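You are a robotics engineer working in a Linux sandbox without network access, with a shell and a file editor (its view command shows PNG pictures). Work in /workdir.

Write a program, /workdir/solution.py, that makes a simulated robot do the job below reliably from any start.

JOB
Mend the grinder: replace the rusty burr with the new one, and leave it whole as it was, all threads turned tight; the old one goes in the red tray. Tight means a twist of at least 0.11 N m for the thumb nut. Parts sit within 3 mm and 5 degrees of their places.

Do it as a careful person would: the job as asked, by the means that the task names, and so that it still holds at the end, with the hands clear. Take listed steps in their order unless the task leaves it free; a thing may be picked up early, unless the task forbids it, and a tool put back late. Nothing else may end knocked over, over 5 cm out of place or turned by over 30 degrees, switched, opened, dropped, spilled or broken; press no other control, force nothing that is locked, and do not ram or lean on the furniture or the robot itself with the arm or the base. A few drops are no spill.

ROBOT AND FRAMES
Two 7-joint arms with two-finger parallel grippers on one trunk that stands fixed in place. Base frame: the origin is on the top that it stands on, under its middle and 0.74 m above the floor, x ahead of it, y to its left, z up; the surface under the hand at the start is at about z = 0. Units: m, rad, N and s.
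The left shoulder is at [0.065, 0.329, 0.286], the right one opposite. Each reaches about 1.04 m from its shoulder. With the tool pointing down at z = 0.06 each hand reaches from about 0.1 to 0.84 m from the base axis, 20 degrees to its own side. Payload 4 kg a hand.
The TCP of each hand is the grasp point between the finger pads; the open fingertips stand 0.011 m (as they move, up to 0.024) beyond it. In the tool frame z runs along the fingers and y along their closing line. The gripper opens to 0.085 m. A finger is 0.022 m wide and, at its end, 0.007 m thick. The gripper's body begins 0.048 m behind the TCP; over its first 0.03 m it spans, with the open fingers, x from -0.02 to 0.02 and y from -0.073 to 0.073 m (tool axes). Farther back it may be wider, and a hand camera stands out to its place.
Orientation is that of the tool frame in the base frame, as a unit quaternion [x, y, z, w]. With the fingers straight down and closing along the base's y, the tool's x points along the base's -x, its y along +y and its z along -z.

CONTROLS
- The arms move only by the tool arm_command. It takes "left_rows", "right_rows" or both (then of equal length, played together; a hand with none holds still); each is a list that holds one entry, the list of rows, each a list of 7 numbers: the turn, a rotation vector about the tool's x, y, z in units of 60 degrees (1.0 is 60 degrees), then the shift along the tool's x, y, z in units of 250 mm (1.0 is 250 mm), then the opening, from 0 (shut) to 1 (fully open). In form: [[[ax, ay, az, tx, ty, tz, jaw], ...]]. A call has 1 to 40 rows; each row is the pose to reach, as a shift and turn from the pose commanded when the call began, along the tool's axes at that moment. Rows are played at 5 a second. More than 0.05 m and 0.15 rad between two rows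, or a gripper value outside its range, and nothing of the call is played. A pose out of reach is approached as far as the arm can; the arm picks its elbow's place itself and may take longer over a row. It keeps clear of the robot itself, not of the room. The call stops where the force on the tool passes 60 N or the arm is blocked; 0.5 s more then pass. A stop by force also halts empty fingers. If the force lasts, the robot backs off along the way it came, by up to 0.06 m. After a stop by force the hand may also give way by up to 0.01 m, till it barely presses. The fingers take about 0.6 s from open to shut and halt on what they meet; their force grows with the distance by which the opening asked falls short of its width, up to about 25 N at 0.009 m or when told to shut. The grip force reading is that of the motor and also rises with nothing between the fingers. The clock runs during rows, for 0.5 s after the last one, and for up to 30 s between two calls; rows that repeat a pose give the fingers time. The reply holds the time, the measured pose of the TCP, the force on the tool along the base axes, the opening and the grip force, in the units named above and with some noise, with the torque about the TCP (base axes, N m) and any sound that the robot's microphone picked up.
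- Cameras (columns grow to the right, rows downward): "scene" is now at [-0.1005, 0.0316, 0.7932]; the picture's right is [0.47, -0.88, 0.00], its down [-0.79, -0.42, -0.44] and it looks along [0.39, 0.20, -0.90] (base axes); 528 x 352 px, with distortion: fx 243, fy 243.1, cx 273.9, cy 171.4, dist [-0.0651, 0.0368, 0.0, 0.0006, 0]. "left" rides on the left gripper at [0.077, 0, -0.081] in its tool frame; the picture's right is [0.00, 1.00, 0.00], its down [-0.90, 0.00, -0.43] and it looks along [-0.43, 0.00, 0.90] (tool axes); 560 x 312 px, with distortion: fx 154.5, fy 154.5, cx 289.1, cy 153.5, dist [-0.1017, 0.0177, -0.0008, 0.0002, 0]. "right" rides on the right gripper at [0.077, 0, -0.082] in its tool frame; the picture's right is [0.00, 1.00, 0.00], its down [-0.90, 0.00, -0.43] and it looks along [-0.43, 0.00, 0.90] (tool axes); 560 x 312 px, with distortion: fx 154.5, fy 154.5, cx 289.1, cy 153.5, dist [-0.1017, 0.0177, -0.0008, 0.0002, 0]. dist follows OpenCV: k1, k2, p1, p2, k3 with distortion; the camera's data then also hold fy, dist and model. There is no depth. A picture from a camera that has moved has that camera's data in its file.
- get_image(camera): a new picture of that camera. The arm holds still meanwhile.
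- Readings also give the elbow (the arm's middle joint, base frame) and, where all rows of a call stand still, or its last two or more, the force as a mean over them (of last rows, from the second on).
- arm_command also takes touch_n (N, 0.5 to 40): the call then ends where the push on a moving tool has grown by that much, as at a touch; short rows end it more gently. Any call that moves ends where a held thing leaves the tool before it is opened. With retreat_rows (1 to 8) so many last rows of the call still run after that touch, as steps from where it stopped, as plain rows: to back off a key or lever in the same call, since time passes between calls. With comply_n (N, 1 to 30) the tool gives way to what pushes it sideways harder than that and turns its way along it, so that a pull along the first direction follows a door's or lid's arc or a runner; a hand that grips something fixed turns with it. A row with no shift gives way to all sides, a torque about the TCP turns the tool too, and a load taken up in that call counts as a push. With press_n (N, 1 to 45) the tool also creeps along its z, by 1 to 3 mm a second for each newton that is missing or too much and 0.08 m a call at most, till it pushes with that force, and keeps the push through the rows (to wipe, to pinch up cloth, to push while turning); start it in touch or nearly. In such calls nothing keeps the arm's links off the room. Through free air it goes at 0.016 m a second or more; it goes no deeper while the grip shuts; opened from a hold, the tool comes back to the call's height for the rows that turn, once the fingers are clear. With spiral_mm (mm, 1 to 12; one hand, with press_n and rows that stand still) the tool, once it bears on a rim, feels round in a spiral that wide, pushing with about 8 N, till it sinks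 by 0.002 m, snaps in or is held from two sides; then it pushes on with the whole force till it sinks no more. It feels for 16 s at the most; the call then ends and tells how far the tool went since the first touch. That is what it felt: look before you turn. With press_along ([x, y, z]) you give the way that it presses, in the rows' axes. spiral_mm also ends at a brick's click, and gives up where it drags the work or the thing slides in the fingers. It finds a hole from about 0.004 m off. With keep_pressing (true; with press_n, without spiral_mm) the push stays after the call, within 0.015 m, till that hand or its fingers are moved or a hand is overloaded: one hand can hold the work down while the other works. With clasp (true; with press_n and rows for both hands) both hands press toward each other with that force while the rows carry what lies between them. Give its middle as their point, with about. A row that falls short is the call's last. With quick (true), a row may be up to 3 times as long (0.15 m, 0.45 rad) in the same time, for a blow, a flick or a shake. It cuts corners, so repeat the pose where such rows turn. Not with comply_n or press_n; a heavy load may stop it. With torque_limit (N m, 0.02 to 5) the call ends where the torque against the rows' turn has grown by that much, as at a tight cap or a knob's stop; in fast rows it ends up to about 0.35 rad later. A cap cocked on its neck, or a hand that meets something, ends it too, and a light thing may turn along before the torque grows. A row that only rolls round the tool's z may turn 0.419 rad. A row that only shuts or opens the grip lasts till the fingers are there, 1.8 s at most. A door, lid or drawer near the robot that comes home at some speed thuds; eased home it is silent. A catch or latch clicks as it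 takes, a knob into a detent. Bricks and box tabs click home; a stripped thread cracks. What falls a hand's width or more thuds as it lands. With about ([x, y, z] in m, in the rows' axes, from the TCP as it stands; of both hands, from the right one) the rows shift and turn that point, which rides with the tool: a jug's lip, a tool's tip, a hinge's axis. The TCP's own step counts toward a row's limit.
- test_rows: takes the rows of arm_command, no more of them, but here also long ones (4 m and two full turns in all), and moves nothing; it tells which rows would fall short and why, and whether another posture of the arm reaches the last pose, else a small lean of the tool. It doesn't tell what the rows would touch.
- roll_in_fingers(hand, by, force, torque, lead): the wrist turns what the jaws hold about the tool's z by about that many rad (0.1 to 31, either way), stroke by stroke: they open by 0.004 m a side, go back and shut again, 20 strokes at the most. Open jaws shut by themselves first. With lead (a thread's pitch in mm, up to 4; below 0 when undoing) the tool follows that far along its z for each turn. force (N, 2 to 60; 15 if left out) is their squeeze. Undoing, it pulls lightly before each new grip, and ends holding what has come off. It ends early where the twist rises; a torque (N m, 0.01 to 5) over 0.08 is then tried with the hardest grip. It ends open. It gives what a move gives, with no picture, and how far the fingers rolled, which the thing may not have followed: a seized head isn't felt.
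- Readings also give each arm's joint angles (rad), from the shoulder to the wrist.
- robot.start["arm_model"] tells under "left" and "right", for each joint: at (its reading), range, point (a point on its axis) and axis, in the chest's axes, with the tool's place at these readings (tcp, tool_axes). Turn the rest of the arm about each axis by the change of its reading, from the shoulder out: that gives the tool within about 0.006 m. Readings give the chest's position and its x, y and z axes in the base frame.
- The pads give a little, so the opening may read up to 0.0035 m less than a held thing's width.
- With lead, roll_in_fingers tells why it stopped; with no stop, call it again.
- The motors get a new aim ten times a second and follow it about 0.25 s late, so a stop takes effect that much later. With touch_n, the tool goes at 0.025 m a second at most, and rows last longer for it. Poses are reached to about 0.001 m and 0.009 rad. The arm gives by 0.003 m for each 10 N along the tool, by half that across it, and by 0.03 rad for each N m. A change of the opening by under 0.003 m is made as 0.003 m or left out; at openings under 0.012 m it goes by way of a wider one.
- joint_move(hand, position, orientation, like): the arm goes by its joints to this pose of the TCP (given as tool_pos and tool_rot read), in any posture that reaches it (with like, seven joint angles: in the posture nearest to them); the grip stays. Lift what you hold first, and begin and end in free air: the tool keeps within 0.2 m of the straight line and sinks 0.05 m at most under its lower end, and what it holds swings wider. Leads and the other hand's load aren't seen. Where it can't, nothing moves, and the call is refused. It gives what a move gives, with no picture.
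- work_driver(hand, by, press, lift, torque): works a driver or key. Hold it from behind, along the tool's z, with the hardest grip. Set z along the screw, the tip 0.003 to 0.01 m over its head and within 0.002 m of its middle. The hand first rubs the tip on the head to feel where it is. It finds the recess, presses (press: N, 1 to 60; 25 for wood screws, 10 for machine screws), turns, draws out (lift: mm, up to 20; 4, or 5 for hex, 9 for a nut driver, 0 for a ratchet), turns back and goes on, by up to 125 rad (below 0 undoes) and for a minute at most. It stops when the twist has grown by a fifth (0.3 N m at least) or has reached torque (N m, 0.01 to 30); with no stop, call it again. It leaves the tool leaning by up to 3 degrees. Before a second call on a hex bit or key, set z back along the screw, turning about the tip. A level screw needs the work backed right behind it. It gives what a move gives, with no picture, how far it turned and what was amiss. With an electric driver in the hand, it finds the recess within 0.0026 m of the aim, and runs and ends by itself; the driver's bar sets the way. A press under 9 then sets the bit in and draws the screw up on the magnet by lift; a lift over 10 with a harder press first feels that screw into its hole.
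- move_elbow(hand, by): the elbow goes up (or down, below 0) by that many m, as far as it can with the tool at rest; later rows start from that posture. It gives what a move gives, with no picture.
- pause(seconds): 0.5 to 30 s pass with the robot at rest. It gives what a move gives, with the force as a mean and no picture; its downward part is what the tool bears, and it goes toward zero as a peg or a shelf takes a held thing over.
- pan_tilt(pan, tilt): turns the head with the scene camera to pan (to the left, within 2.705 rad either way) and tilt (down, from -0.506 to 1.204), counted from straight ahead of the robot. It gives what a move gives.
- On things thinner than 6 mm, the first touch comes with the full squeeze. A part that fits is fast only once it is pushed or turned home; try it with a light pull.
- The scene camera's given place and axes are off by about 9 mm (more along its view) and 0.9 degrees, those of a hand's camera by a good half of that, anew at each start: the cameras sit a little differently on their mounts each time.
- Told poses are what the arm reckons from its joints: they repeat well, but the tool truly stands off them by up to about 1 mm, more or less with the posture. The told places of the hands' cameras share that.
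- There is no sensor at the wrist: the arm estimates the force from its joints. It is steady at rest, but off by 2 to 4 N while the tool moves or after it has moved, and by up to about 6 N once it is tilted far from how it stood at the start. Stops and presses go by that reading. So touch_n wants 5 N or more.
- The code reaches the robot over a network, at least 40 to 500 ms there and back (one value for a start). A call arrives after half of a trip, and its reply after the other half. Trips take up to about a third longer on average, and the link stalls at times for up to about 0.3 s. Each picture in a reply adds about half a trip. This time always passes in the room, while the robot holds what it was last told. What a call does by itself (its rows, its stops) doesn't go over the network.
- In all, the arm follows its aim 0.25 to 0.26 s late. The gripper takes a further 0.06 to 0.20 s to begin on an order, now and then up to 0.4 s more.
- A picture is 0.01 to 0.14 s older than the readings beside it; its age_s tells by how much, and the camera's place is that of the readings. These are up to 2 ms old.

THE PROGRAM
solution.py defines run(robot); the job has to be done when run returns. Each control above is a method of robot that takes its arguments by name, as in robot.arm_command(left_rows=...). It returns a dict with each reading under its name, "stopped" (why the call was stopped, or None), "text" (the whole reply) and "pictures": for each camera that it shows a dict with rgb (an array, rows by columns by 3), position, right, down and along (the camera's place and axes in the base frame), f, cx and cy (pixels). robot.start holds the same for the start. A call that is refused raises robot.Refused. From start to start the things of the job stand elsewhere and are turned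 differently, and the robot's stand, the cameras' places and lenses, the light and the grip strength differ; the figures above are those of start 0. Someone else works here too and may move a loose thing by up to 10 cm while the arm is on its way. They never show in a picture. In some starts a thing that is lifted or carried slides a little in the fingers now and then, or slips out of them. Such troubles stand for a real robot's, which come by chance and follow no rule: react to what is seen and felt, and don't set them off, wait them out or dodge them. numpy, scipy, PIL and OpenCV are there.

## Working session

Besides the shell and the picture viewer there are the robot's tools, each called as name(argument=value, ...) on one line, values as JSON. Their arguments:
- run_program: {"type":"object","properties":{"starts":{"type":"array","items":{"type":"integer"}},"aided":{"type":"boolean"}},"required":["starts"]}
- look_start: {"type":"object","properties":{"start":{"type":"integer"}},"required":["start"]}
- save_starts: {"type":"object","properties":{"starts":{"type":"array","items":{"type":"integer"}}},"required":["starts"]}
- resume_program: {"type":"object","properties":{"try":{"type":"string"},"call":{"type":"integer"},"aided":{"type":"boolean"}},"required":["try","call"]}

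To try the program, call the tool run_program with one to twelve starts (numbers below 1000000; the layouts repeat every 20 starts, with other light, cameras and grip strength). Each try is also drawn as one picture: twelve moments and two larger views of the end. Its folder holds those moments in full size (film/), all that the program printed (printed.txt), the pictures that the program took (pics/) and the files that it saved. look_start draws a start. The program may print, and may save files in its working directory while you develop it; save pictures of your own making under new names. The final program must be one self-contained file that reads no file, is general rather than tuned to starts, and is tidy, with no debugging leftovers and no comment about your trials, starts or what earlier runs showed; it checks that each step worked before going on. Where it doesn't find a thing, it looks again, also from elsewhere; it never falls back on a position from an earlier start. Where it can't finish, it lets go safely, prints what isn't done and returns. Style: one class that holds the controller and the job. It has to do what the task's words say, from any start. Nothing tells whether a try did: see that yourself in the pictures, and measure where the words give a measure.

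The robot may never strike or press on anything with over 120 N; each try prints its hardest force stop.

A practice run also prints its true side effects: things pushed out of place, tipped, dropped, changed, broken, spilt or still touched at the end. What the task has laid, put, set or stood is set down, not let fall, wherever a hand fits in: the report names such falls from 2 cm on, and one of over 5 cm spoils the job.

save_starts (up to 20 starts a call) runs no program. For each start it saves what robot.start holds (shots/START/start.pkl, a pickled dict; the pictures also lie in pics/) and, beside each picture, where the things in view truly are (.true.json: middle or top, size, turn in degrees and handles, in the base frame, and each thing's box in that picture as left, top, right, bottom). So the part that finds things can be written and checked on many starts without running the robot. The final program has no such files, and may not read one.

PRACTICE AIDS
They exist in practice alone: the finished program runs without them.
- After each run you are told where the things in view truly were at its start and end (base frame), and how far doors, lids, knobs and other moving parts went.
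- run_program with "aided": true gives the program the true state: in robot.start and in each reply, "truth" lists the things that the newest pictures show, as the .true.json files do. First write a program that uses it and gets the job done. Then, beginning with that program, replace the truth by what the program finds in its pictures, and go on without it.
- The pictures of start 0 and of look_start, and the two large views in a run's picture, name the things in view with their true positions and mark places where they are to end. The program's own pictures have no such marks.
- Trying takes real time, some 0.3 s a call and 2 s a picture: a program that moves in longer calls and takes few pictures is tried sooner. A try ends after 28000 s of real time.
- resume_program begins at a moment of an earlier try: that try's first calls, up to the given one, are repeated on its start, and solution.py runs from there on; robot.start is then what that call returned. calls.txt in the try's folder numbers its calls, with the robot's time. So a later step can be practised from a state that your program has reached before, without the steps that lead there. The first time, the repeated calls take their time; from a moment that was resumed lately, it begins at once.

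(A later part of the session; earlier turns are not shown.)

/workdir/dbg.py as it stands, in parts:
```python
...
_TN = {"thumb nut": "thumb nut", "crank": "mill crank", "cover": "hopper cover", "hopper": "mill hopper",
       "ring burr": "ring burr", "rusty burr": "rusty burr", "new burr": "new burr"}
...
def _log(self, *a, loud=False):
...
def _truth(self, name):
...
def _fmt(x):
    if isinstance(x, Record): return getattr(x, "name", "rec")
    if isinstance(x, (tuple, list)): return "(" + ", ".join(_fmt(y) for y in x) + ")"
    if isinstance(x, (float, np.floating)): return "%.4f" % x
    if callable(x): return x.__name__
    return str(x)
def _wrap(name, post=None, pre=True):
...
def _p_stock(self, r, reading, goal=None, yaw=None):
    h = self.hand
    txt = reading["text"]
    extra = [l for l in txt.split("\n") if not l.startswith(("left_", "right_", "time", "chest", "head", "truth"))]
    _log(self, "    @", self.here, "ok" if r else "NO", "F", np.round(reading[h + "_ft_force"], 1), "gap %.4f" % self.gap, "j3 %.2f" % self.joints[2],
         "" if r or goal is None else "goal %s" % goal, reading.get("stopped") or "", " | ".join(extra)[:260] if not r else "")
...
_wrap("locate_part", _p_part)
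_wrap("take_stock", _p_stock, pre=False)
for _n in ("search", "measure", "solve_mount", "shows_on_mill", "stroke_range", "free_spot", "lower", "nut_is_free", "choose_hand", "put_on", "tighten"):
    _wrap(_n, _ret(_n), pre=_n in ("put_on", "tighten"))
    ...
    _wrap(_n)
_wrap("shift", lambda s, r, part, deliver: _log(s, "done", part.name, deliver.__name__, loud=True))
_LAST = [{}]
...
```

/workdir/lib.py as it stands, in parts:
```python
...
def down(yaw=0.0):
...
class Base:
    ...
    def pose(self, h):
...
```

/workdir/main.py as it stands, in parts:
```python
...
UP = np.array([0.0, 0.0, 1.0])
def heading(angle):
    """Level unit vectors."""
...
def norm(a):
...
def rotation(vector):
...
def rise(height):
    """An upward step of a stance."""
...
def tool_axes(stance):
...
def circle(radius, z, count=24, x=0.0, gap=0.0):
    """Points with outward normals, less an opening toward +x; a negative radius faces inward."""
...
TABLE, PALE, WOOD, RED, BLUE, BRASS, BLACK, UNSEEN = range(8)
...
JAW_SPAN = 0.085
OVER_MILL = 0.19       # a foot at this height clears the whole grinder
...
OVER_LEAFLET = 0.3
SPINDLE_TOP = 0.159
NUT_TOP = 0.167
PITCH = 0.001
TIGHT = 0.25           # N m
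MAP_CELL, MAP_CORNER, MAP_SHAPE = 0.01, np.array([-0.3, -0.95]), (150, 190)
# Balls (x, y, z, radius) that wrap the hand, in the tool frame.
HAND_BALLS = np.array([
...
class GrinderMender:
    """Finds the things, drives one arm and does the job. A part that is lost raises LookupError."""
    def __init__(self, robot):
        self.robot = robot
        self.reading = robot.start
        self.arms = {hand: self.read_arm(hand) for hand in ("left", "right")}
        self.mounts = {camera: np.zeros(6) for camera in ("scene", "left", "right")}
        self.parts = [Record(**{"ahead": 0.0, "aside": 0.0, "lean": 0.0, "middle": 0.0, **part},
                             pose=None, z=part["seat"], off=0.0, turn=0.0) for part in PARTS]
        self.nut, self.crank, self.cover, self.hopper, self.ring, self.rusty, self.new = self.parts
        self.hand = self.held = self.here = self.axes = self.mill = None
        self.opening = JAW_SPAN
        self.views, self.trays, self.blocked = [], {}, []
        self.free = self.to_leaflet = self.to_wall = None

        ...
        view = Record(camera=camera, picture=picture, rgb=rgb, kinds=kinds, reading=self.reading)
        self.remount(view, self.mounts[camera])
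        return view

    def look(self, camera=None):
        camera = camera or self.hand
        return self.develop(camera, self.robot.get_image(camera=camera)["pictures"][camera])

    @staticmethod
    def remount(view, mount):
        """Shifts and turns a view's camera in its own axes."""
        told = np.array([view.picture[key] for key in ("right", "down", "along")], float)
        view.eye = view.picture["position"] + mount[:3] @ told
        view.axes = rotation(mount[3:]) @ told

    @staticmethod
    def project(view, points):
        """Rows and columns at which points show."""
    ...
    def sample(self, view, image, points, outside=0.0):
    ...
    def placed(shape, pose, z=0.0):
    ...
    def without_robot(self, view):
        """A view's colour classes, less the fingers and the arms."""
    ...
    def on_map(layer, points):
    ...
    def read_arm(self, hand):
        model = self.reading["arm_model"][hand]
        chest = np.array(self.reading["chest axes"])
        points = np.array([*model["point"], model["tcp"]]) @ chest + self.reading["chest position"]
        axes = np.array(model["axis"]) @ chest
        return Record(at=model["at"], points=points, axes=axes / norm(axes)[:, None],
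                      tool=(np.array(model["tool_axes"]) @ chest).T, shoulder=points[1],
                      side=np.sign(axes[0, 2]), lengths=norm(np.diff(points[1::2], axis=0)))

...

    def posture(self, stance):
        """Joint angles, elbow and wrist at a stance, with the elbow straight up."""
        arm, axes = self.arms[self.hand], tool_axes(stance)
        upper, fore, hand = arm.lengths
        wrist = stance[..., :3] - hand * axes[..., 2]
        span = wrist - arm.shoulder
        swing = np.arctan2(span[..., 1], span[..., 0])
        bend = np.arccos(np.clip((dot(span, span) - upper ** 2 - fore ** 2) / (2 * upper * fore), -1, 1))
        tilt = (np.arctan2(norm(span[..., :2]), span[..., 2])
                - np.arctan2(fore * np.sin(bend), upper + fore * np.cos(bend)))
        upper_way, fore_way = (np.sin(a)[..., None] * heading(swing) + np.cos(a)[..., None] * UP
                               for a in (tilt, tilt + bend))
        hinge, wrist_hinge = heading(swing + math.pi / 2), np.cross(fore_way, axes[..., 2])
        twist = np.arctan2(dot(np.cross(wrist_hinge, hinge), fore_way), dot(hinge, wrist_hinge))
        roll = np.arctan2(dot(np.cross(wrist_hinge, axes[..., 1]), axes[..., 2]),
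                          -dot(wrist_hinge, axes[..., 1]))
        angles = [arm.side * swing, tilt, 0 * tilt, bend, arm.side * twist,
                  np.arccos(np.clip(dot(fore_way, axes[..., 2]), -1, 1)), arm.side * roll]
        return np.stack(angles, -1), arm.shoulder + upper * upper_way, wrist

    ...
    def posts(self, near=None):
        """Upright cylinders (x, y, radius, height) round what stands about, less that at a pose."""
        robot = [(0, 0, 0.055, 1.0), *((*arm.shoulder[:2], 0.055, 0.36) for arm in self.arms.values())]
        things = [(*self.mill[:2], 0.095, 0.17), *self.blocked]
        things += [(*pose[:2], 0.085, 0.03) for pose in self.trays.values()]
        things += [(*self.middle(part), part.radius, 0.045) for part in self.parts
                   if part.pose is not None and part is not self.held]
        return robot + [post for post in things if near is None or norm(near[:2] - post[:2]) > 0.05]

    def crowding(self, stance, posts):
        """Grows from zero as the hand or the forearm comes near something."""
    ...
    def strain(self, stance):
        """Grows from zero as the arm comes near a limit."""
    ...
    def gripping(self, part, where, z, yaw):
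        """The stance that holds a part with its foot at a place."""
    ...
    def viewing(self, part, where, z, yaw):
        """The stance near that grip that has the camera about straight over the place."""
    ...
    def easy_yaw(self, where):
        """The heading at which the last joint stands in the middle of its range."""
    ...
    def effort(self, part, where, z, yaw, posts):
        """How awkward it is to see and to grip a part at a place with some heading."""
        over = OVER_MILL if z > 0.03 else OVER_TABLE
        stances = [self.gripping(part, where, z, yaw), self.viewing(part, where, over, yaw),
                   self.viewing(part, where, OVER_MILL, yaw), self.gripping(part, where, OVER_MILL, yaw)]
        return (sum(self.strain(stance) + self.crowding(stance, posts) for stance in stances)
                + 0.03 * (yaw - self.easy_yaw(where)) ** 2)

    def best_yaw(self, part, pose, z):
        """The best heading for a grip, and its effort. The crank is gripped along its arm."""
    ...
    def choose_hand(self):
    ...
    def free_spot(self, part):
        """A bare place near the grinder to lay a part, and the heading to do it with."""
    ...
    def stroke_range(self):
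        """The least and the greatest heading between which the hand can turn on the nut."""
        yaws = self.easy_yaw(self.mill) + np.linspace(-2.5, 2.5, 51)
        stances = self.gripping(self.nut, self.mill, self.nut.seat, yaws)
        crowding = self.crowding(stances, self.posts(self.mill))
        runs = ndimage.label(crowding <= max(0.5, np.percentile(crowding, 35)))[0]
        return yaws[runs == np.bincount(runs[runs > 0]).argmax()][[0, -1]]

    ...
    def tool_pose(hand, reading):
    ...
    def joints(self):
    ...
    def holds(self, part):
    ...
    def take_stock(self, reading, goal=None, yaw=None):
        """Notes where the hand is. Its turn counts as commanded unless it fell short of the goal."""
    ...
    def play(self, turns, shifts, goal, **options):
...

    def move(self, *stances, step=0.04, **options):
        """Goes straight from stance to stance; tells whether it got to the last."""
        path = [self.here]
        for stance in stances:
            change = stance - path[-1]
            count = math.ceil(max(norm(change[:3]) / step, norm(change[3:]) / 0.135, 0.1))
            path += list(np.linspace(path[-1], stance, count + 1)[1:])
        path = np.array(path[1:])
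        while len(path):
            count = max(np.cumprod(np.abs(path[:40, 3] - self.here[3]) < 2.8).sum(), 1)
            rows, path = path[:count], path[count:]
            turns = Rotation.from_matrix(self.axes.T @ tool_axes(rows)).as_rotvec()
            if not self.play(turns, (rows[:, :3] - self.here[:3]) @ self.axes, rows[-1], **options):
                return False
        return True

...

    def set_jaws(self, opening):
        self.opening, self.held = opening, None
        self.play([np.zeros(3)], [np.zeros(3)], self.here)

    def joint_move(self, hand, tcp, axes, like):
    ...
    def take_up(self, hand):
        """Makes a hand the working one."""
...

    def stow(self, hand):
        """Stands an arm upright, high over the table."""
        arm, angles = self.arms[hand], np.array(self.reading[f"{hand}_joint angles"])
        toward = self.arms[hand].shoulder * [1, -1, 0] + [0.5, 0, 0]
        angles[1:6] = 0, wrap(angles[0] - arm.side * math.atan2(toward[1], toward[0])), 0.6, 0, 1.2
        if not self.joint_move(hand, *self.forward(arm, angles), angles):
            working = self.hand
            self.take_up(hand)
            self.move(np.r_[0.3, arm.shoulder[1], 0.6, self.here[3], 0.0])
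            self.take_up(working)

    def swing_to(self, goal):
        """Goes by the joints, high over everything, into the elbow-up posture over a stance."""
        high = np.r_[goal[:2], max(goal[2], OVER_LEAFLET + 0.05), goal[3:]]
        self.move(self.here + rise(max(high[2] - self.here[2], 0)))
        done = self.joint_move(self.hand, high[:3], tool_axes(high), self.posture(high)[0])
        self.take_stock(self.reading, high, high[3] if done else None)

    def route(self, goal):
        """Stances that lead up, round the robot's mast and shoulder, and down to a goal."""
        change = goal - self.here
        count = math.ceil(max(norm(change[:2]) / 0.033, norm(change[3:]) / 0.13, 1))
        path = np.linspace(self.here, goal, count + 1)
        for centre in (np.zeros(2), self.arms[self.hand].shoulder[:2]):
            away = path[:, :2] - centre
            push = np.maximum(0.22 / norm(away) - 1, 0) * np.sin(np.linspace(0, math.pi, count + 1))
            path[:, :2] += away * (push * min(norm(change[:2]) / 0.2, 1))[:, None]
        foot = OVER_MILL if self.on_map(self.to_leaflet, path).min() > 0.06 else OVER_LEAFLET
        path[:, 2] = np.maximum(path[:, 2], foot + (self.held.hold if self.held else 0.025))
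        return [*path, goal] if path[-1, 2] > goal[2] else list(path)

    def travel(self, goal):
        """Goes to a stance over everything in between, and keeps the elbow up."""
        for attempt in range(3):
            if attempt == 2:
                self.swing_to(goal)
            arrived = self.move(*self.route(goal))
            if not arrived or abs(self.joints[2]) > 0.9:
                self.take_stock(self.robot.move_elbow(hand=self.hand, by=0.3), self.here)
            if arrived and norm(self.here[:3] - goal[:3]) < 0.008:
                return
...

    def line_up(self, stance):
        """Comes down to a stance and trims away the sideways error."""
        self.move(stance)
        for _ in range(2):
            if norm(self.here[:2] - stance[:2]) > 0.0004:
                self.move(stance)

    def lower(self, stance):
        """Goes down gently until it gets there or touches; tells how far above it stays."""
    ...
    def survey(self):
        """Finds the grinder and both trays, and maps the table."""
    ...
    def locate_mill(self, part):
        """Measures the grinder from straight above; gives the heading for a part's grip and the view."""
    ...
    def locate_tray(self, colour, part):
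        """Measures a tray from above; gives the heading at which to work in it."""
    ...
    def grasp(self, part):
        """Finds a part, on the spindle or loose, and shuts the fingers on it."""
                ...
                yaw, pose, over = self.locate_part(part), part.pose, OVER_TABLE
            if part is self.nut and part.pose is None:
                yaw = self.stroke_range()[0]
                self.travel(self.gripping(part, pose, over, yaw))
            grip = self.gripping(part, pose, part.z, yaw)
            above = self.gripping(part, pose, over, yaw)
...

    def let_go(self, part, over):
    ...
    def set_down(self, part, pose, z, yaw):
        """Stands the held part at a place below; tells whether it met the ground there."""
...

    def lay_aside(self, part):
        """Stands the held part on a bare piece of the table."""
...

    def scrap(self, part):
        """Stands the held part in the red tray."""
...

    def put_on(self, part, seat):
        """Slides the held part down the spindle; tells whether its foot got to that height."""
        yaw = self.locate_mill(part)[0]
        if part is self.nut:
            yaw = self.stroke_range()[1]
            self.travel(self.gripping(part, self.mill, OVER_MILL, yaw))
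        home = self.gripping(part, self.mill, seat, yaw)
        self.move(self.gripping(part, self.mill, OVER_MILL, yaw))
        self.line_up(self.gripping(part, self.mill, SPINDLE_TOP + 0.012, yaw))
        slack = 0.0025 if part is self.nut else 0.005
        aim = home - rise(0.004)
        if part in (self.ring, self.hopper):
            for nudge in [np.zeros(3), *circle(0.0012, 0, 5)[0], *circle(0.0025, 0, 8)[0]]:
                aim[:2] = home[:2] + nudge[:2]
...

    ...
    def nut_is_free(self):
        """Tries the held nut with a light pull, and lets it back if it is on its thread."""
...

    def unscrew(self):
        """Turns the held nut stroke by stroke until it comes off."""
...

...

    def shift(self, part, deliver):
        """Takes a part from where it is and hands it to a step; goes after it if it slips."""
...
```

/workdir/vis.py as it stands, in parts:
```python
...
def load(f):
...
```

View /workdir/pics/m2.png

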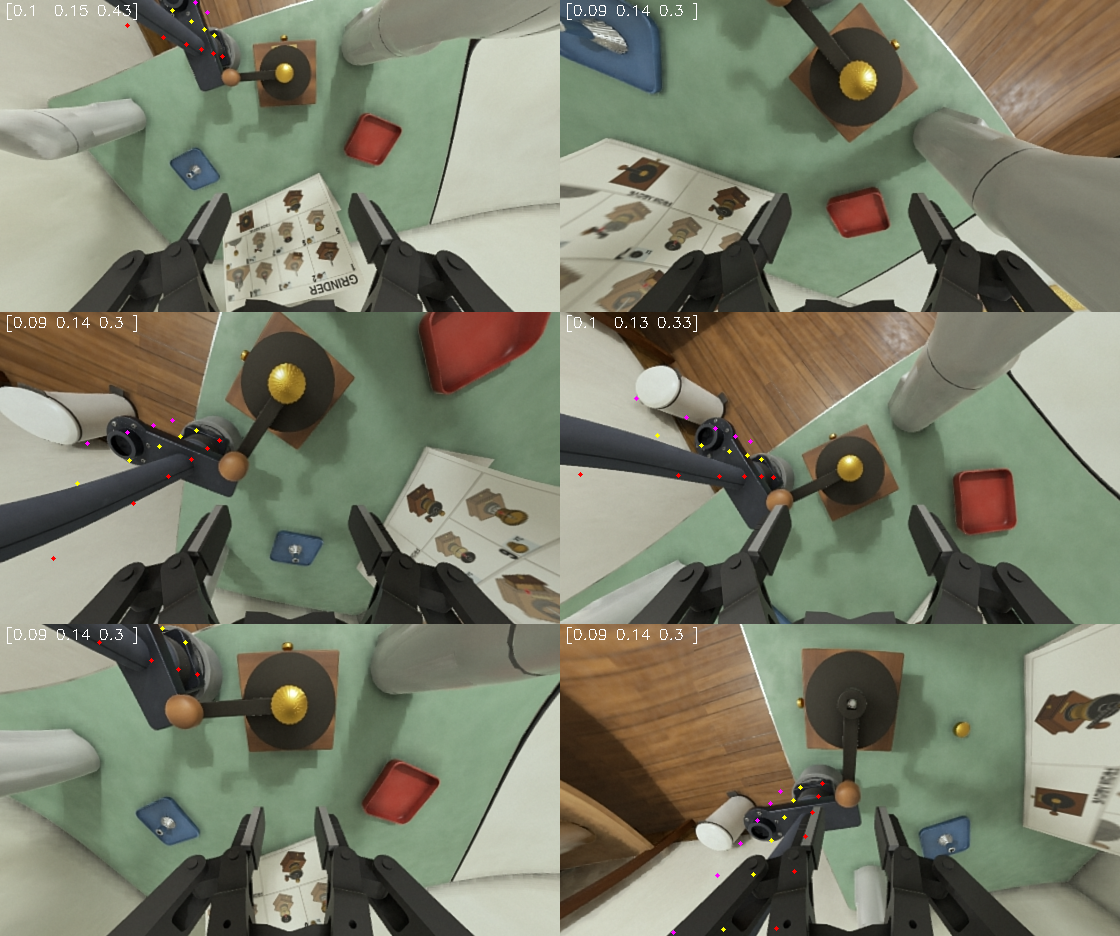

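```bash
cd /workdir; cp main.py main_v1.py; python - <<'EOF'
s=open('main.py').read()
def rep(a,b,n=1):
    global s
    assert s.count(a)>=1,a
    assert n!=1 or s.count(a)==1,a
    s=s.replace(a,b)
def between(a,b,new):
    global s
    i=s.index(a); j=s.index(b,i)
    s=s[:i]+new+s[j:]
rep('''NUT_TOP = 0.167
''','')
rep('''# Balls (x, y''','''MAST = [(0.0, 0.0, 0.065, 0.12), (-0.02, 0.0, 0.035, 0.35), (-0.07, 0.0, 0.05, 1.0)]
# Balls (x, y''')
rep('''Record(at=model["at"], points''','''Record(at=model["at"], range=np.array(model["range"]).T, points''')
between('''        return Record(at=model["at"], range''','''    def posture(''','''        return Record(at=model["at"], limits=np.array(model["range"]).T, points=points,
                      axes=axes / norm(axes)[:, None], tool=(np.array(model["tool_axes"]) @ chest).T,
                      shoulder=points[1], side=np.sign(axes[0, 2]),
                      lengths=norm(np.diff(points[1::2], axis=0)))

    @staticmethod
    def chain(arm, angles):
        """The joints' points (the TCP last), their axes and the tool's axes at these angles."""
        points, axes, tool = arm.points.copy(), arm.axes.copy(), arm.tool
        for k, turn in reversed(list(enumerate(rotation(axes * (angles - arm.at)[:, None])))):
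            points[k + 1:] = points[k] + (points[k + 1:] - points[k]) @ turn.T
            axes[k + 1:], tool = axes[k + 1:] @ turn.T, turn @ tool
        return points, axes, tool

''')
rep('''    @staticmethod
    def middle(part):''','''    def poised(self, path, sway=0.9):
        """How many stances of a path the arm will pass with its elbow up and off the walls.

        Along rows the arm moves its joints as little as it can, which lets the elbow wander.
        """
        arm, angles = self.arms[self.hand], self.joints
        upright, elbows, _ = self.posture(path)
        room = np.minimum(self.on_map(self.to_wall, elbows) - 0.015, 0.13)
        for k, stance in enumerate(path):
            for _ in range(2):
                points, axes, tool = self.chain(arm, angles)
                slopes = np.hstack([np.cross(axes, points[7] - points[:7]), axes]).T
                turn = Rotation.from_matrix(tool_axes(stance) @ tool.T).as_rotvec()
                angles = angles + np.linalg.pinv(slopes, 1e-3) @ np.r_[stance[:3] - points[7], turn]
            if (np.abs(angles - upright[k])[[0, 2]].max() > sway
                    or np.any(np.clip(angles, *arm.limits + [[0.04], [-0.04]]) != angles)
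                    or self.on_map(self.to_wall, points[3:4])[0] < room[k]):
                return k
        return len(path)

    @staticmethod
    def middle(part):''')
rep('''robot = [(0, 0, 0.055, 1.0), *((*arm.shoulder[:2], 0.055, 0.36) for arm in self.arms.values())]''','''robot = MAST + [(*arm.shoulder[:2], 0.065, 0.4) for arm in self.arms.values()]''')
rep('''        return (sum(self.strain(stance) + self.crowding(stance, posts) for stance in stances)
                + 0.03 * (yaw - self.easy_yaw(where)) ** 2)''','''        roll = yaw - self.easy_yaw(where)
        change = 0.0 if self.here is None else roll - (self.here[3] - self.easy_yaw(self.here))
        return (sum(self.strain(stance) + self.crowding(stance, posts) for stance in stances)
                + 0.03 * roll ** 2 + 0.06 * change ** 2)''')
rep('''crowding <= max(0.5, np.percentile(crowding, 35))''','''crowding <= crowding.min() + 0.6''')
between('''    def move(self''','''    def set_jaws(''','''    def steps(self, stances, step=0.04):
        """Straight lines from here through some stances, cut into rows."""
        path = [self.here]
        for stance in stances:
            change = stance - path[-1]
            count = math.ceil(max(norm(change[:3]) / step, norm(change[3:]) / 0.135, 0.1))
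            path += list(np.linspace(path[-1], stance, count + 1)[1:])
        return np.array(path[1:])

    def move(self, *stances, step=0.04, **options):
        """Goes straight from stance to stance; tells whether it got to the last."""
        path = self.steps(stances, step)
        while len(path):
            count = max(np.cumprod(np.abs(path[:40, 3] - self.here[3]) < 2.8).sum(), 1)
            rows, path = path[:count], path[count:]
            turns = Rotation.from_matrix(self.axes.T @ tool_axes(rows)).as_rotvec()
            if not self.play(turns, (rows[:, :3] - self.here[:3]) @ self.axes, rows[-1], **options):
                return False
        return True

    def twist(self, yaw, pitch=0.0, point=None, **options):
        """Rolls the upright hand toward a heading, as far as the elbow lets it; tells the angle.

        At the end it follows a thread's pitch, or goes to a point.
        """
        start = self.here
        path = np.linspace(start, np.r_[start[:3], yaw, 0.0], int(abs(yaw - start[3]) / ROLL_STEP) + 2)[1:]
        yaws = path[:max(self.poised(path, sway=1.5), 1), 3]
        if point is None:
            point = start[:3] + UP * pitch * (yaws[-1] - start[3]) / math.tau
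        shifts = np.zeros((len(yaws) + 1, 3))
        shifts[-1] = (point - start[:3]) @ self.axes
        turns = (start[3] - np.r_[yaws, yaws[-1]])[:, None] * UP
        self.play(turns, shifts, np.r_[point, yaws[-1], 0.0], **options)
        return self.here[3] - start[3]

''')
rep('''PITCH = 0.001
''','''PITCH = 0.001
ROLL_STEP = 0.25
''')
between('''    def stow(self''','''    def line_up(''','''    def stow(self, hand):
        """Stands an arm upright and then leans it back, out of the other's way."""
        for tilt in (0.0, -0.45):
            angles = np.r_[0, tilt, 0, 0.7, 0, 1.2, self.reading[f"{hand}_joint angles"][6]]
            points, _, axes = self.chain(self.arms[hand], angles)
            if not self.joint_move(hand, points[7], axes, angles):
                break
        if self.tool_pose(hand, self.reading)[0][2] < 0.6:
            working = self.hand
            self.take_up(hand)
            self.move(np.r_[0.3, self.arms[hand].shoulder[1], 0.6, self.here[3], 0.0])
            self.take_up(working)

    def cruise(self, track, leeway):
        """The height at which the hand and its load clear everything along a track."""
        foot = OVER_MILL if self.on_map(self.to_leaflet, track).min() > leeway else OVER_LEAFLET
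        return foot + (self.held.hold if self.held else 0.025)

    def swing_to(self, goal):
        """Goes by the joints, over everything, into the elbow-up posture above a stance."""
        track = [self.chain(self.arms[self.hand], angles)[0][7]
                 for angles in np.linspace(self.joints, self.posture(goal)[0], 12)]
        height = self.cruise(np.array(track), 0.12) + 0.04
        high = np.r_[goal[:2], max(goal[2], height), goal[3:]]
        if self.here[2] < height - 0.005:
            self.move(self.here + rise(height - self.here[2]))
        done = self.joint_move(self.hand, high[:3], tool_axes(high), self.posture(high)[0])
        return self.take_stock(self.reading, high, high[3] if done else None)

    def route(self, goal):
        """Stances that lead up, round the robot's mast and shoulder, and down to a goal."""
        change = goal - self.here
        if norm(change[:2]) < 0.005 and norm(change[3:]) < 0.05:
            return [goal]
        count = math.ceil(max(norm(change[:2]) / 0.033, norm(change[3:]) / 0.13, 1))
        path = np.linspace(self.here, goal, count + 1)
        for centre in (np.zeros(2), self.arms[self.hand].shoulder[:2]):
            away = path[:, :2] - centre
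            push = np.maximum(0.22 / norm(away) - 1, 0) * np.sin(np.linspace(0, math.pi, count + 1))
            path[:, :2] += away * (push * min(norm(change[:2]) / 0.2, 1))[:, None]
        path[:, 2] = np.maximum(path[:, 2], self.cruise(path, 0.06))
        return [*path, goal] if path[-1, 2] > goal[2] else list(path)

    def travel(self, goal):
        """Goes to a stance over everything in between: by rows, or else by the joints."""
        swung = False
        for _ in range(4):
            path = self.steps(self.route(goal))
            if (swung or self.poised(path) == len(path)) and self.move(*path):
                return
            swung = self.swing_to(goal) or self.swing_to((self.here + goal) / 2) and self.swing_to(goal)
        raise RuntimeError(f"the {self.hand} hand can't get to {np.round(goal[:3], 2)}")

''')
# grasp
rep('''            if part is self.nut and part.pose is None:
                yaw = self.stroke_range()[0]
                self.travel(self.gripping(part, pose, over, yaw))
''','''            if part is self.nut and part.pose is None and self.nut_top is None:
                self.nut_top = self.feel_nut(yaw)
''')
rep('''self.hand = self.held = self.here = self.axes = self.mill = None''','''self.hand = self.held = self.here = self.axes = self.mill = self.nut_top = None''')
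rep('''        if part is self.nut:
            yaw = self.stroke_range()[1]
            self.travel(self.gripping(part, self.mill, OVER_MILL, yaw))
        home = self.gripping(part, self.mill, seat, yaw)
        self.move(self.gripping(part, self.mill, OVER_MILL, yaw))
        self.line_up(self.gripping(part, self.mill, SPINDLE_TOP + 0.012, yaw))''','''        self.move(self.gripping(part, self.mill, OVER_MILL, yaw))
        if part is self.nut:
            self.twist(self.stroke_range()[1])
            yaw = self.here[3]
        home = self.gripping(part, self.mill, seat, yaw)
        self.line_up(self.gripping(part, self.mill, SPINDLE_TOP + 0.017, yaw))''')
between('''    def unscrew(self''','''    def shift(self''','''    def feel_nut(self, yaw):
        """The height at which the shut fingers touch the top of the nut."""
        above = self.gripping(self.nut, self.mill, OVER_MILL, yaw)
        self.set_jaws(0.0)
        self.move(above)
        self.lower(above - rise(0.04))
        top = self.here[2]
        self.move(above)
        self.set_jaws(self.nut.opening)
        return top

    def wind_back(self, yaw):
        """Lets go of the nut on its thread and rolls round it to a heading."""
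        self.set_jaws(self.nut.opening)
        grip = self.gripping(self.nut, self.mill, self.nut.z, self.stroke_range().mean())
        path = self.steps([grip])
        if self.poised(path, sway=1.5) < len(path) or abs(self.joints[2]) > 1.4:
            self.swing_to(grip)
            self.move(np.r_[grip[:2], OVER_MILL + self.nut.hold, grip[3:]])
            self.lower(grip)
        self.twist(yaw, point=grip[:3])

    def stroke(self, yaw, **options):
        """Grips the nut and turns it toward a heading; tells the angle."""
        if not self.held:
            self.set_jaws(0.0)
            if not self.holds(self.nut):
                raise LookupError("the thumb nut isn't between the fingers")
            self.held = self.nut
        angle = self.twist(yaw, PITCH, **options)
        self.nut.z = max(self.nut.z + PITCH * angle / math.tau, self.nut.seat)
        return abs(angle)

    def unscrew(self):
        """Turns the held nut stroke by stroke until it comes off."""
        (low, high), turned = self.stroke_range(), 0.0
        while turned < MOST_TURNS * math.tau:
            turned += max(self.stroke(high), 1.0)
            if turned > 2 * math.tau and self.nut_is_free():
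                return
            self.wind_back(low)
        raise RuntimeError("the thumb nut doesn't come off")

    def screw_on(self, nut):
        """Starts the held nut on its thread and turns it tight; tells whether it is right down."""
        for _ in range(3):
            if self.put_on(nut, nut.seat + 0.0065):
                nut.z = self.here[2] - nut.hold
                self.stroke(self.stroke_range()[0], torque_limit=TIGHT)
                if not self.nut_is_free():
                    break
            self.move(np.r_[self.here[:2], OVER_MILL + nut.hold, self.here[3:]])
        else:
            self.lay_aside(nut)
            return False
        (low, high), turned, nut.pose = self.stroke_range(), 0.0, None
        while turned < MOST_TURNS * math.tau:
            self.wind_back(high)
            turned += max(self.stroke(low, torque_limit=TIGHT), 1.0)
            if self.reading["stopped"] and self.tighten():
                self.let_go(nut, OVER_MILL)
                return self.feel_nut(self.locate_mill(nut)[0]) < self.nut_top + 0.0025
        raise RuntimeError("the thumb nut doesn't get tight")

    def tighten(self):
        """Tries the nut with the full twist, twice over; tells whether it stood."""
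        self.wind_back(self.stroke_range().mean() + 0.3)
        for _ in range(2):
            self.take_stock(self.robot.roll_in_fingers(
                hand=self.hand, by=1.2, force=25, torque=TIGHT, lead=1000 * PITCH))
            if "rose to the torque" not in self.reading["text"]:
                return False
        return True

''')
rep('''ROLL_STEP = 0.25
''','''MOST_TURNS = 12
ROLL_STEP = 0.25
''')
# spot check
between('''    def lay_aside(self''','''    def scrap(self''','''    def is_bare(self, view, part, pose):
        """Whether the table shows at a place, as far as the hand and its load let it be seen."""
        kinds = self.without_robot(view)
        foot = self.here[:3] - self.gripping(part, np.zeros(2), 0.0, self.here[3])[:3]
        for z in (-0.015, 0.015, 0.045):
            rim = self.placed(circle(part.radius + 0.004, z, x=part.middle), [*foot[:2], pose[2]], foot[2])
            cv2.fillConvexPoly(kinds, self.project(view, rim[0]).T[:, ::-1].astype(np.int32), UNSEEN)
        points = np.concatenate([self.placed(circle(k * (part.radius + 0.008), 0.0, x=part.middle), pose)[0]
                                 for k in (0.3, 0.7, 1.0)])
        return self.sample(view, ~np.isin(kinds, [TABLE, UNSEEN]), points).mean() < 0.08

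    def lay_aside(self, part):
        """Stands the held part on a bare piece of the table."""
        for _ in range(5):
            spot, yaw = self.free_spot(part)
            self.travel(self.viewing(part, spot, OVER_MILL - 0.06, yaw))
            if self.is_bare(self.look(), part, spot) and self.set_down(part, spot, 0.0, yaw):
                return
            self.blocked.append((*spot[:2], 0.03, 0.04))
        raise RuntimeError(f"there is no room for the {part.name}")

''')
open('main.py','w').write(s)

d=open('dbg.py').read()
d=d.replace('''"gap %.4f" % self.gap, "j3 %.2f" % self.joints[2],''','''"gap %.4f" % self.gap, "q", np.round(self.joints, 2),''')
d=d.replace('''_wrap("take_stock", _p_stock, pre=False)''','''_ts = GrinderMender.take_stock
def _take_stock(self, reading, goal=None, yaw=None):
    try:
        r = _ts(self, reading, goal, yaw)
    except LookupError:
        _p_stock(self, False, reading, goal, yaw); raise
    _p_stock(self, r, reading, goal, yaw)
    if "leant" in reading["text"] or "would meet" in reading["text"]:
        _log(self, "WARN", [l for l in reading["text"].split("\\n") if "leant" in l or "would meet" in l][0][:150], loud=True)
    return r
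GrinderMender.take_stock = _take_stock
_po = GrinderMender.poised
def _poised(self, path, sway=0.9):
    r = _po(self, path, sway)
    if r < len(path): _log(self, "  unpoised at", r, "of", len(path), path[r], sway)
    return r
GrinderMender.poised = _poised''')
d=d.replace('''"choose_hand", "put_on", "tighten"):''','''"choose_hand", "put_on", "tighten", "feel_nut", "is_bare", "joint_move"):''')
d=d.replace('''_wrap("shift", lambda s, r, part, deliver: _log(s, "done", part.name, deliver.__name__, loud=True))''','''_wrap("shift", lambda s, r, part, deliver: _log(s, "done", part.name, deliver.__name__))''')
d=d.replace('''    if isinstance(x, Record): return getattr(x, "name", "rec")''','''    if isinstance(x, Record): return getattr(x, "name", "rec")
    if isinstance(x, np.ndarray) and x.ndim > 1: return "arr"''')
open('dbg.py','w').write(d)
EOF
cat > x1.py <<'EOF'

# ---- drop experiment
_lay = GrinderMender.lay_aside
def _drop(self, part):
    for k in range(2):
        spot, yaw = self.free_spot(part)
        over = self.gripping(part, spot, OVER_MILL if k == 0 else 0.1, yaw)
        way = self.mill[:2] - spot[:2]; way = np.r_[way / norm(way), 0, 0, 0]
        self.travel(over + 0.06 * way)
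        path = self.steps([over - 0.06 * way], 0.03)
        rows = [[0., 0., 0., *map(float, (p[:3] - self.here[:3]) @ self.axes / 0.25), (part.width + 0.006) / JAW_SPAN] for p in path]
        self.held = None; self.opening = part.width + 0.006
        self.take_stock(self.robot.arm_command(**{self.hand + "_rows": [rows]}), path[-1])
        self.opening = JAW_SPAN
        self.move(self.viewing(self.nut, spot, 0.27, yaw))
        self.look(); t = _truth(self, _TN[part.name])
        if not t:
            _log(self, "DROP", part.name, k, "unseen", loud=True); part.pose = spot; return
        c = np.array(t["centre"])
        _log(self, "DROP", part.name, k, "tilt", t.get("tilt"), "z", t["foot_top_z"], "off %.0f" % (1000 * norm(c[:2] - spot[:2])), loud=True)
        _log(self, "TRUTH", t)
        part.pose, part.z = np.r_[c[:2] - part.middle * heading(math.radians(t["yaw"]))[:2], math.radians(t["yaw"])], 0.0
        if t.get("tilt", 0) > 5 or t["foot_top_z"][0] > 0.005:
            yaw = self.best_yaw(self.nut, part.pose, 0.0)[0]
            for st in (self.viewing(self.nut, c, 0.075, yaw), self.stance(c, 0.09, yaw, 0.5, 0.0)):
                self.travel(st); self.look()
            return
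        if k == 0: self.grasp(part)
GrinderMender.lay_aside = _drop
GrinderMender.scrap = _drop
def _fetch(self):
    self.locate_tray(BLUE, self.new)
    self.new.pose, self.new.z = self.trays[BLUE].copy(), 0.004
    self.grasp(self.new); _drop(self, self.new)
    raise RuntimeError("end")
GrinderMender.fetch_new_burr = _fetch
EOF
cat main.py dbg.py x1.py > solution.py; python - <<'EOF'
import pickle,numpy as np,time
from main import *
m=GrinderMender(Record(start=pickle.load(open('shots/16/start.pkl','rb'))))
m.survey(); print(m.choose_hand()); m.take_up(m.hand)
print(m.chain(m.arms['left'],m.joints)[0][7],m.here)
t=time.time(); p=m.steps(m.route(m.viewing(m.nut,m.mill,0.19,3.0))); print(m.poised(p),len(p),time.time()-t)
EOF
```

```text
{'left': np.float64(22.95573058043655), 'right': np.float64(140.72199332469268)}
[0.40607601 0.41913828 0.38740293] [ 4.06300000e-01  4.18900000e-01  3.87700000e-01  6.28318331e+00
 -2.00000133e-03]
27 27 0.026073455810546875
```

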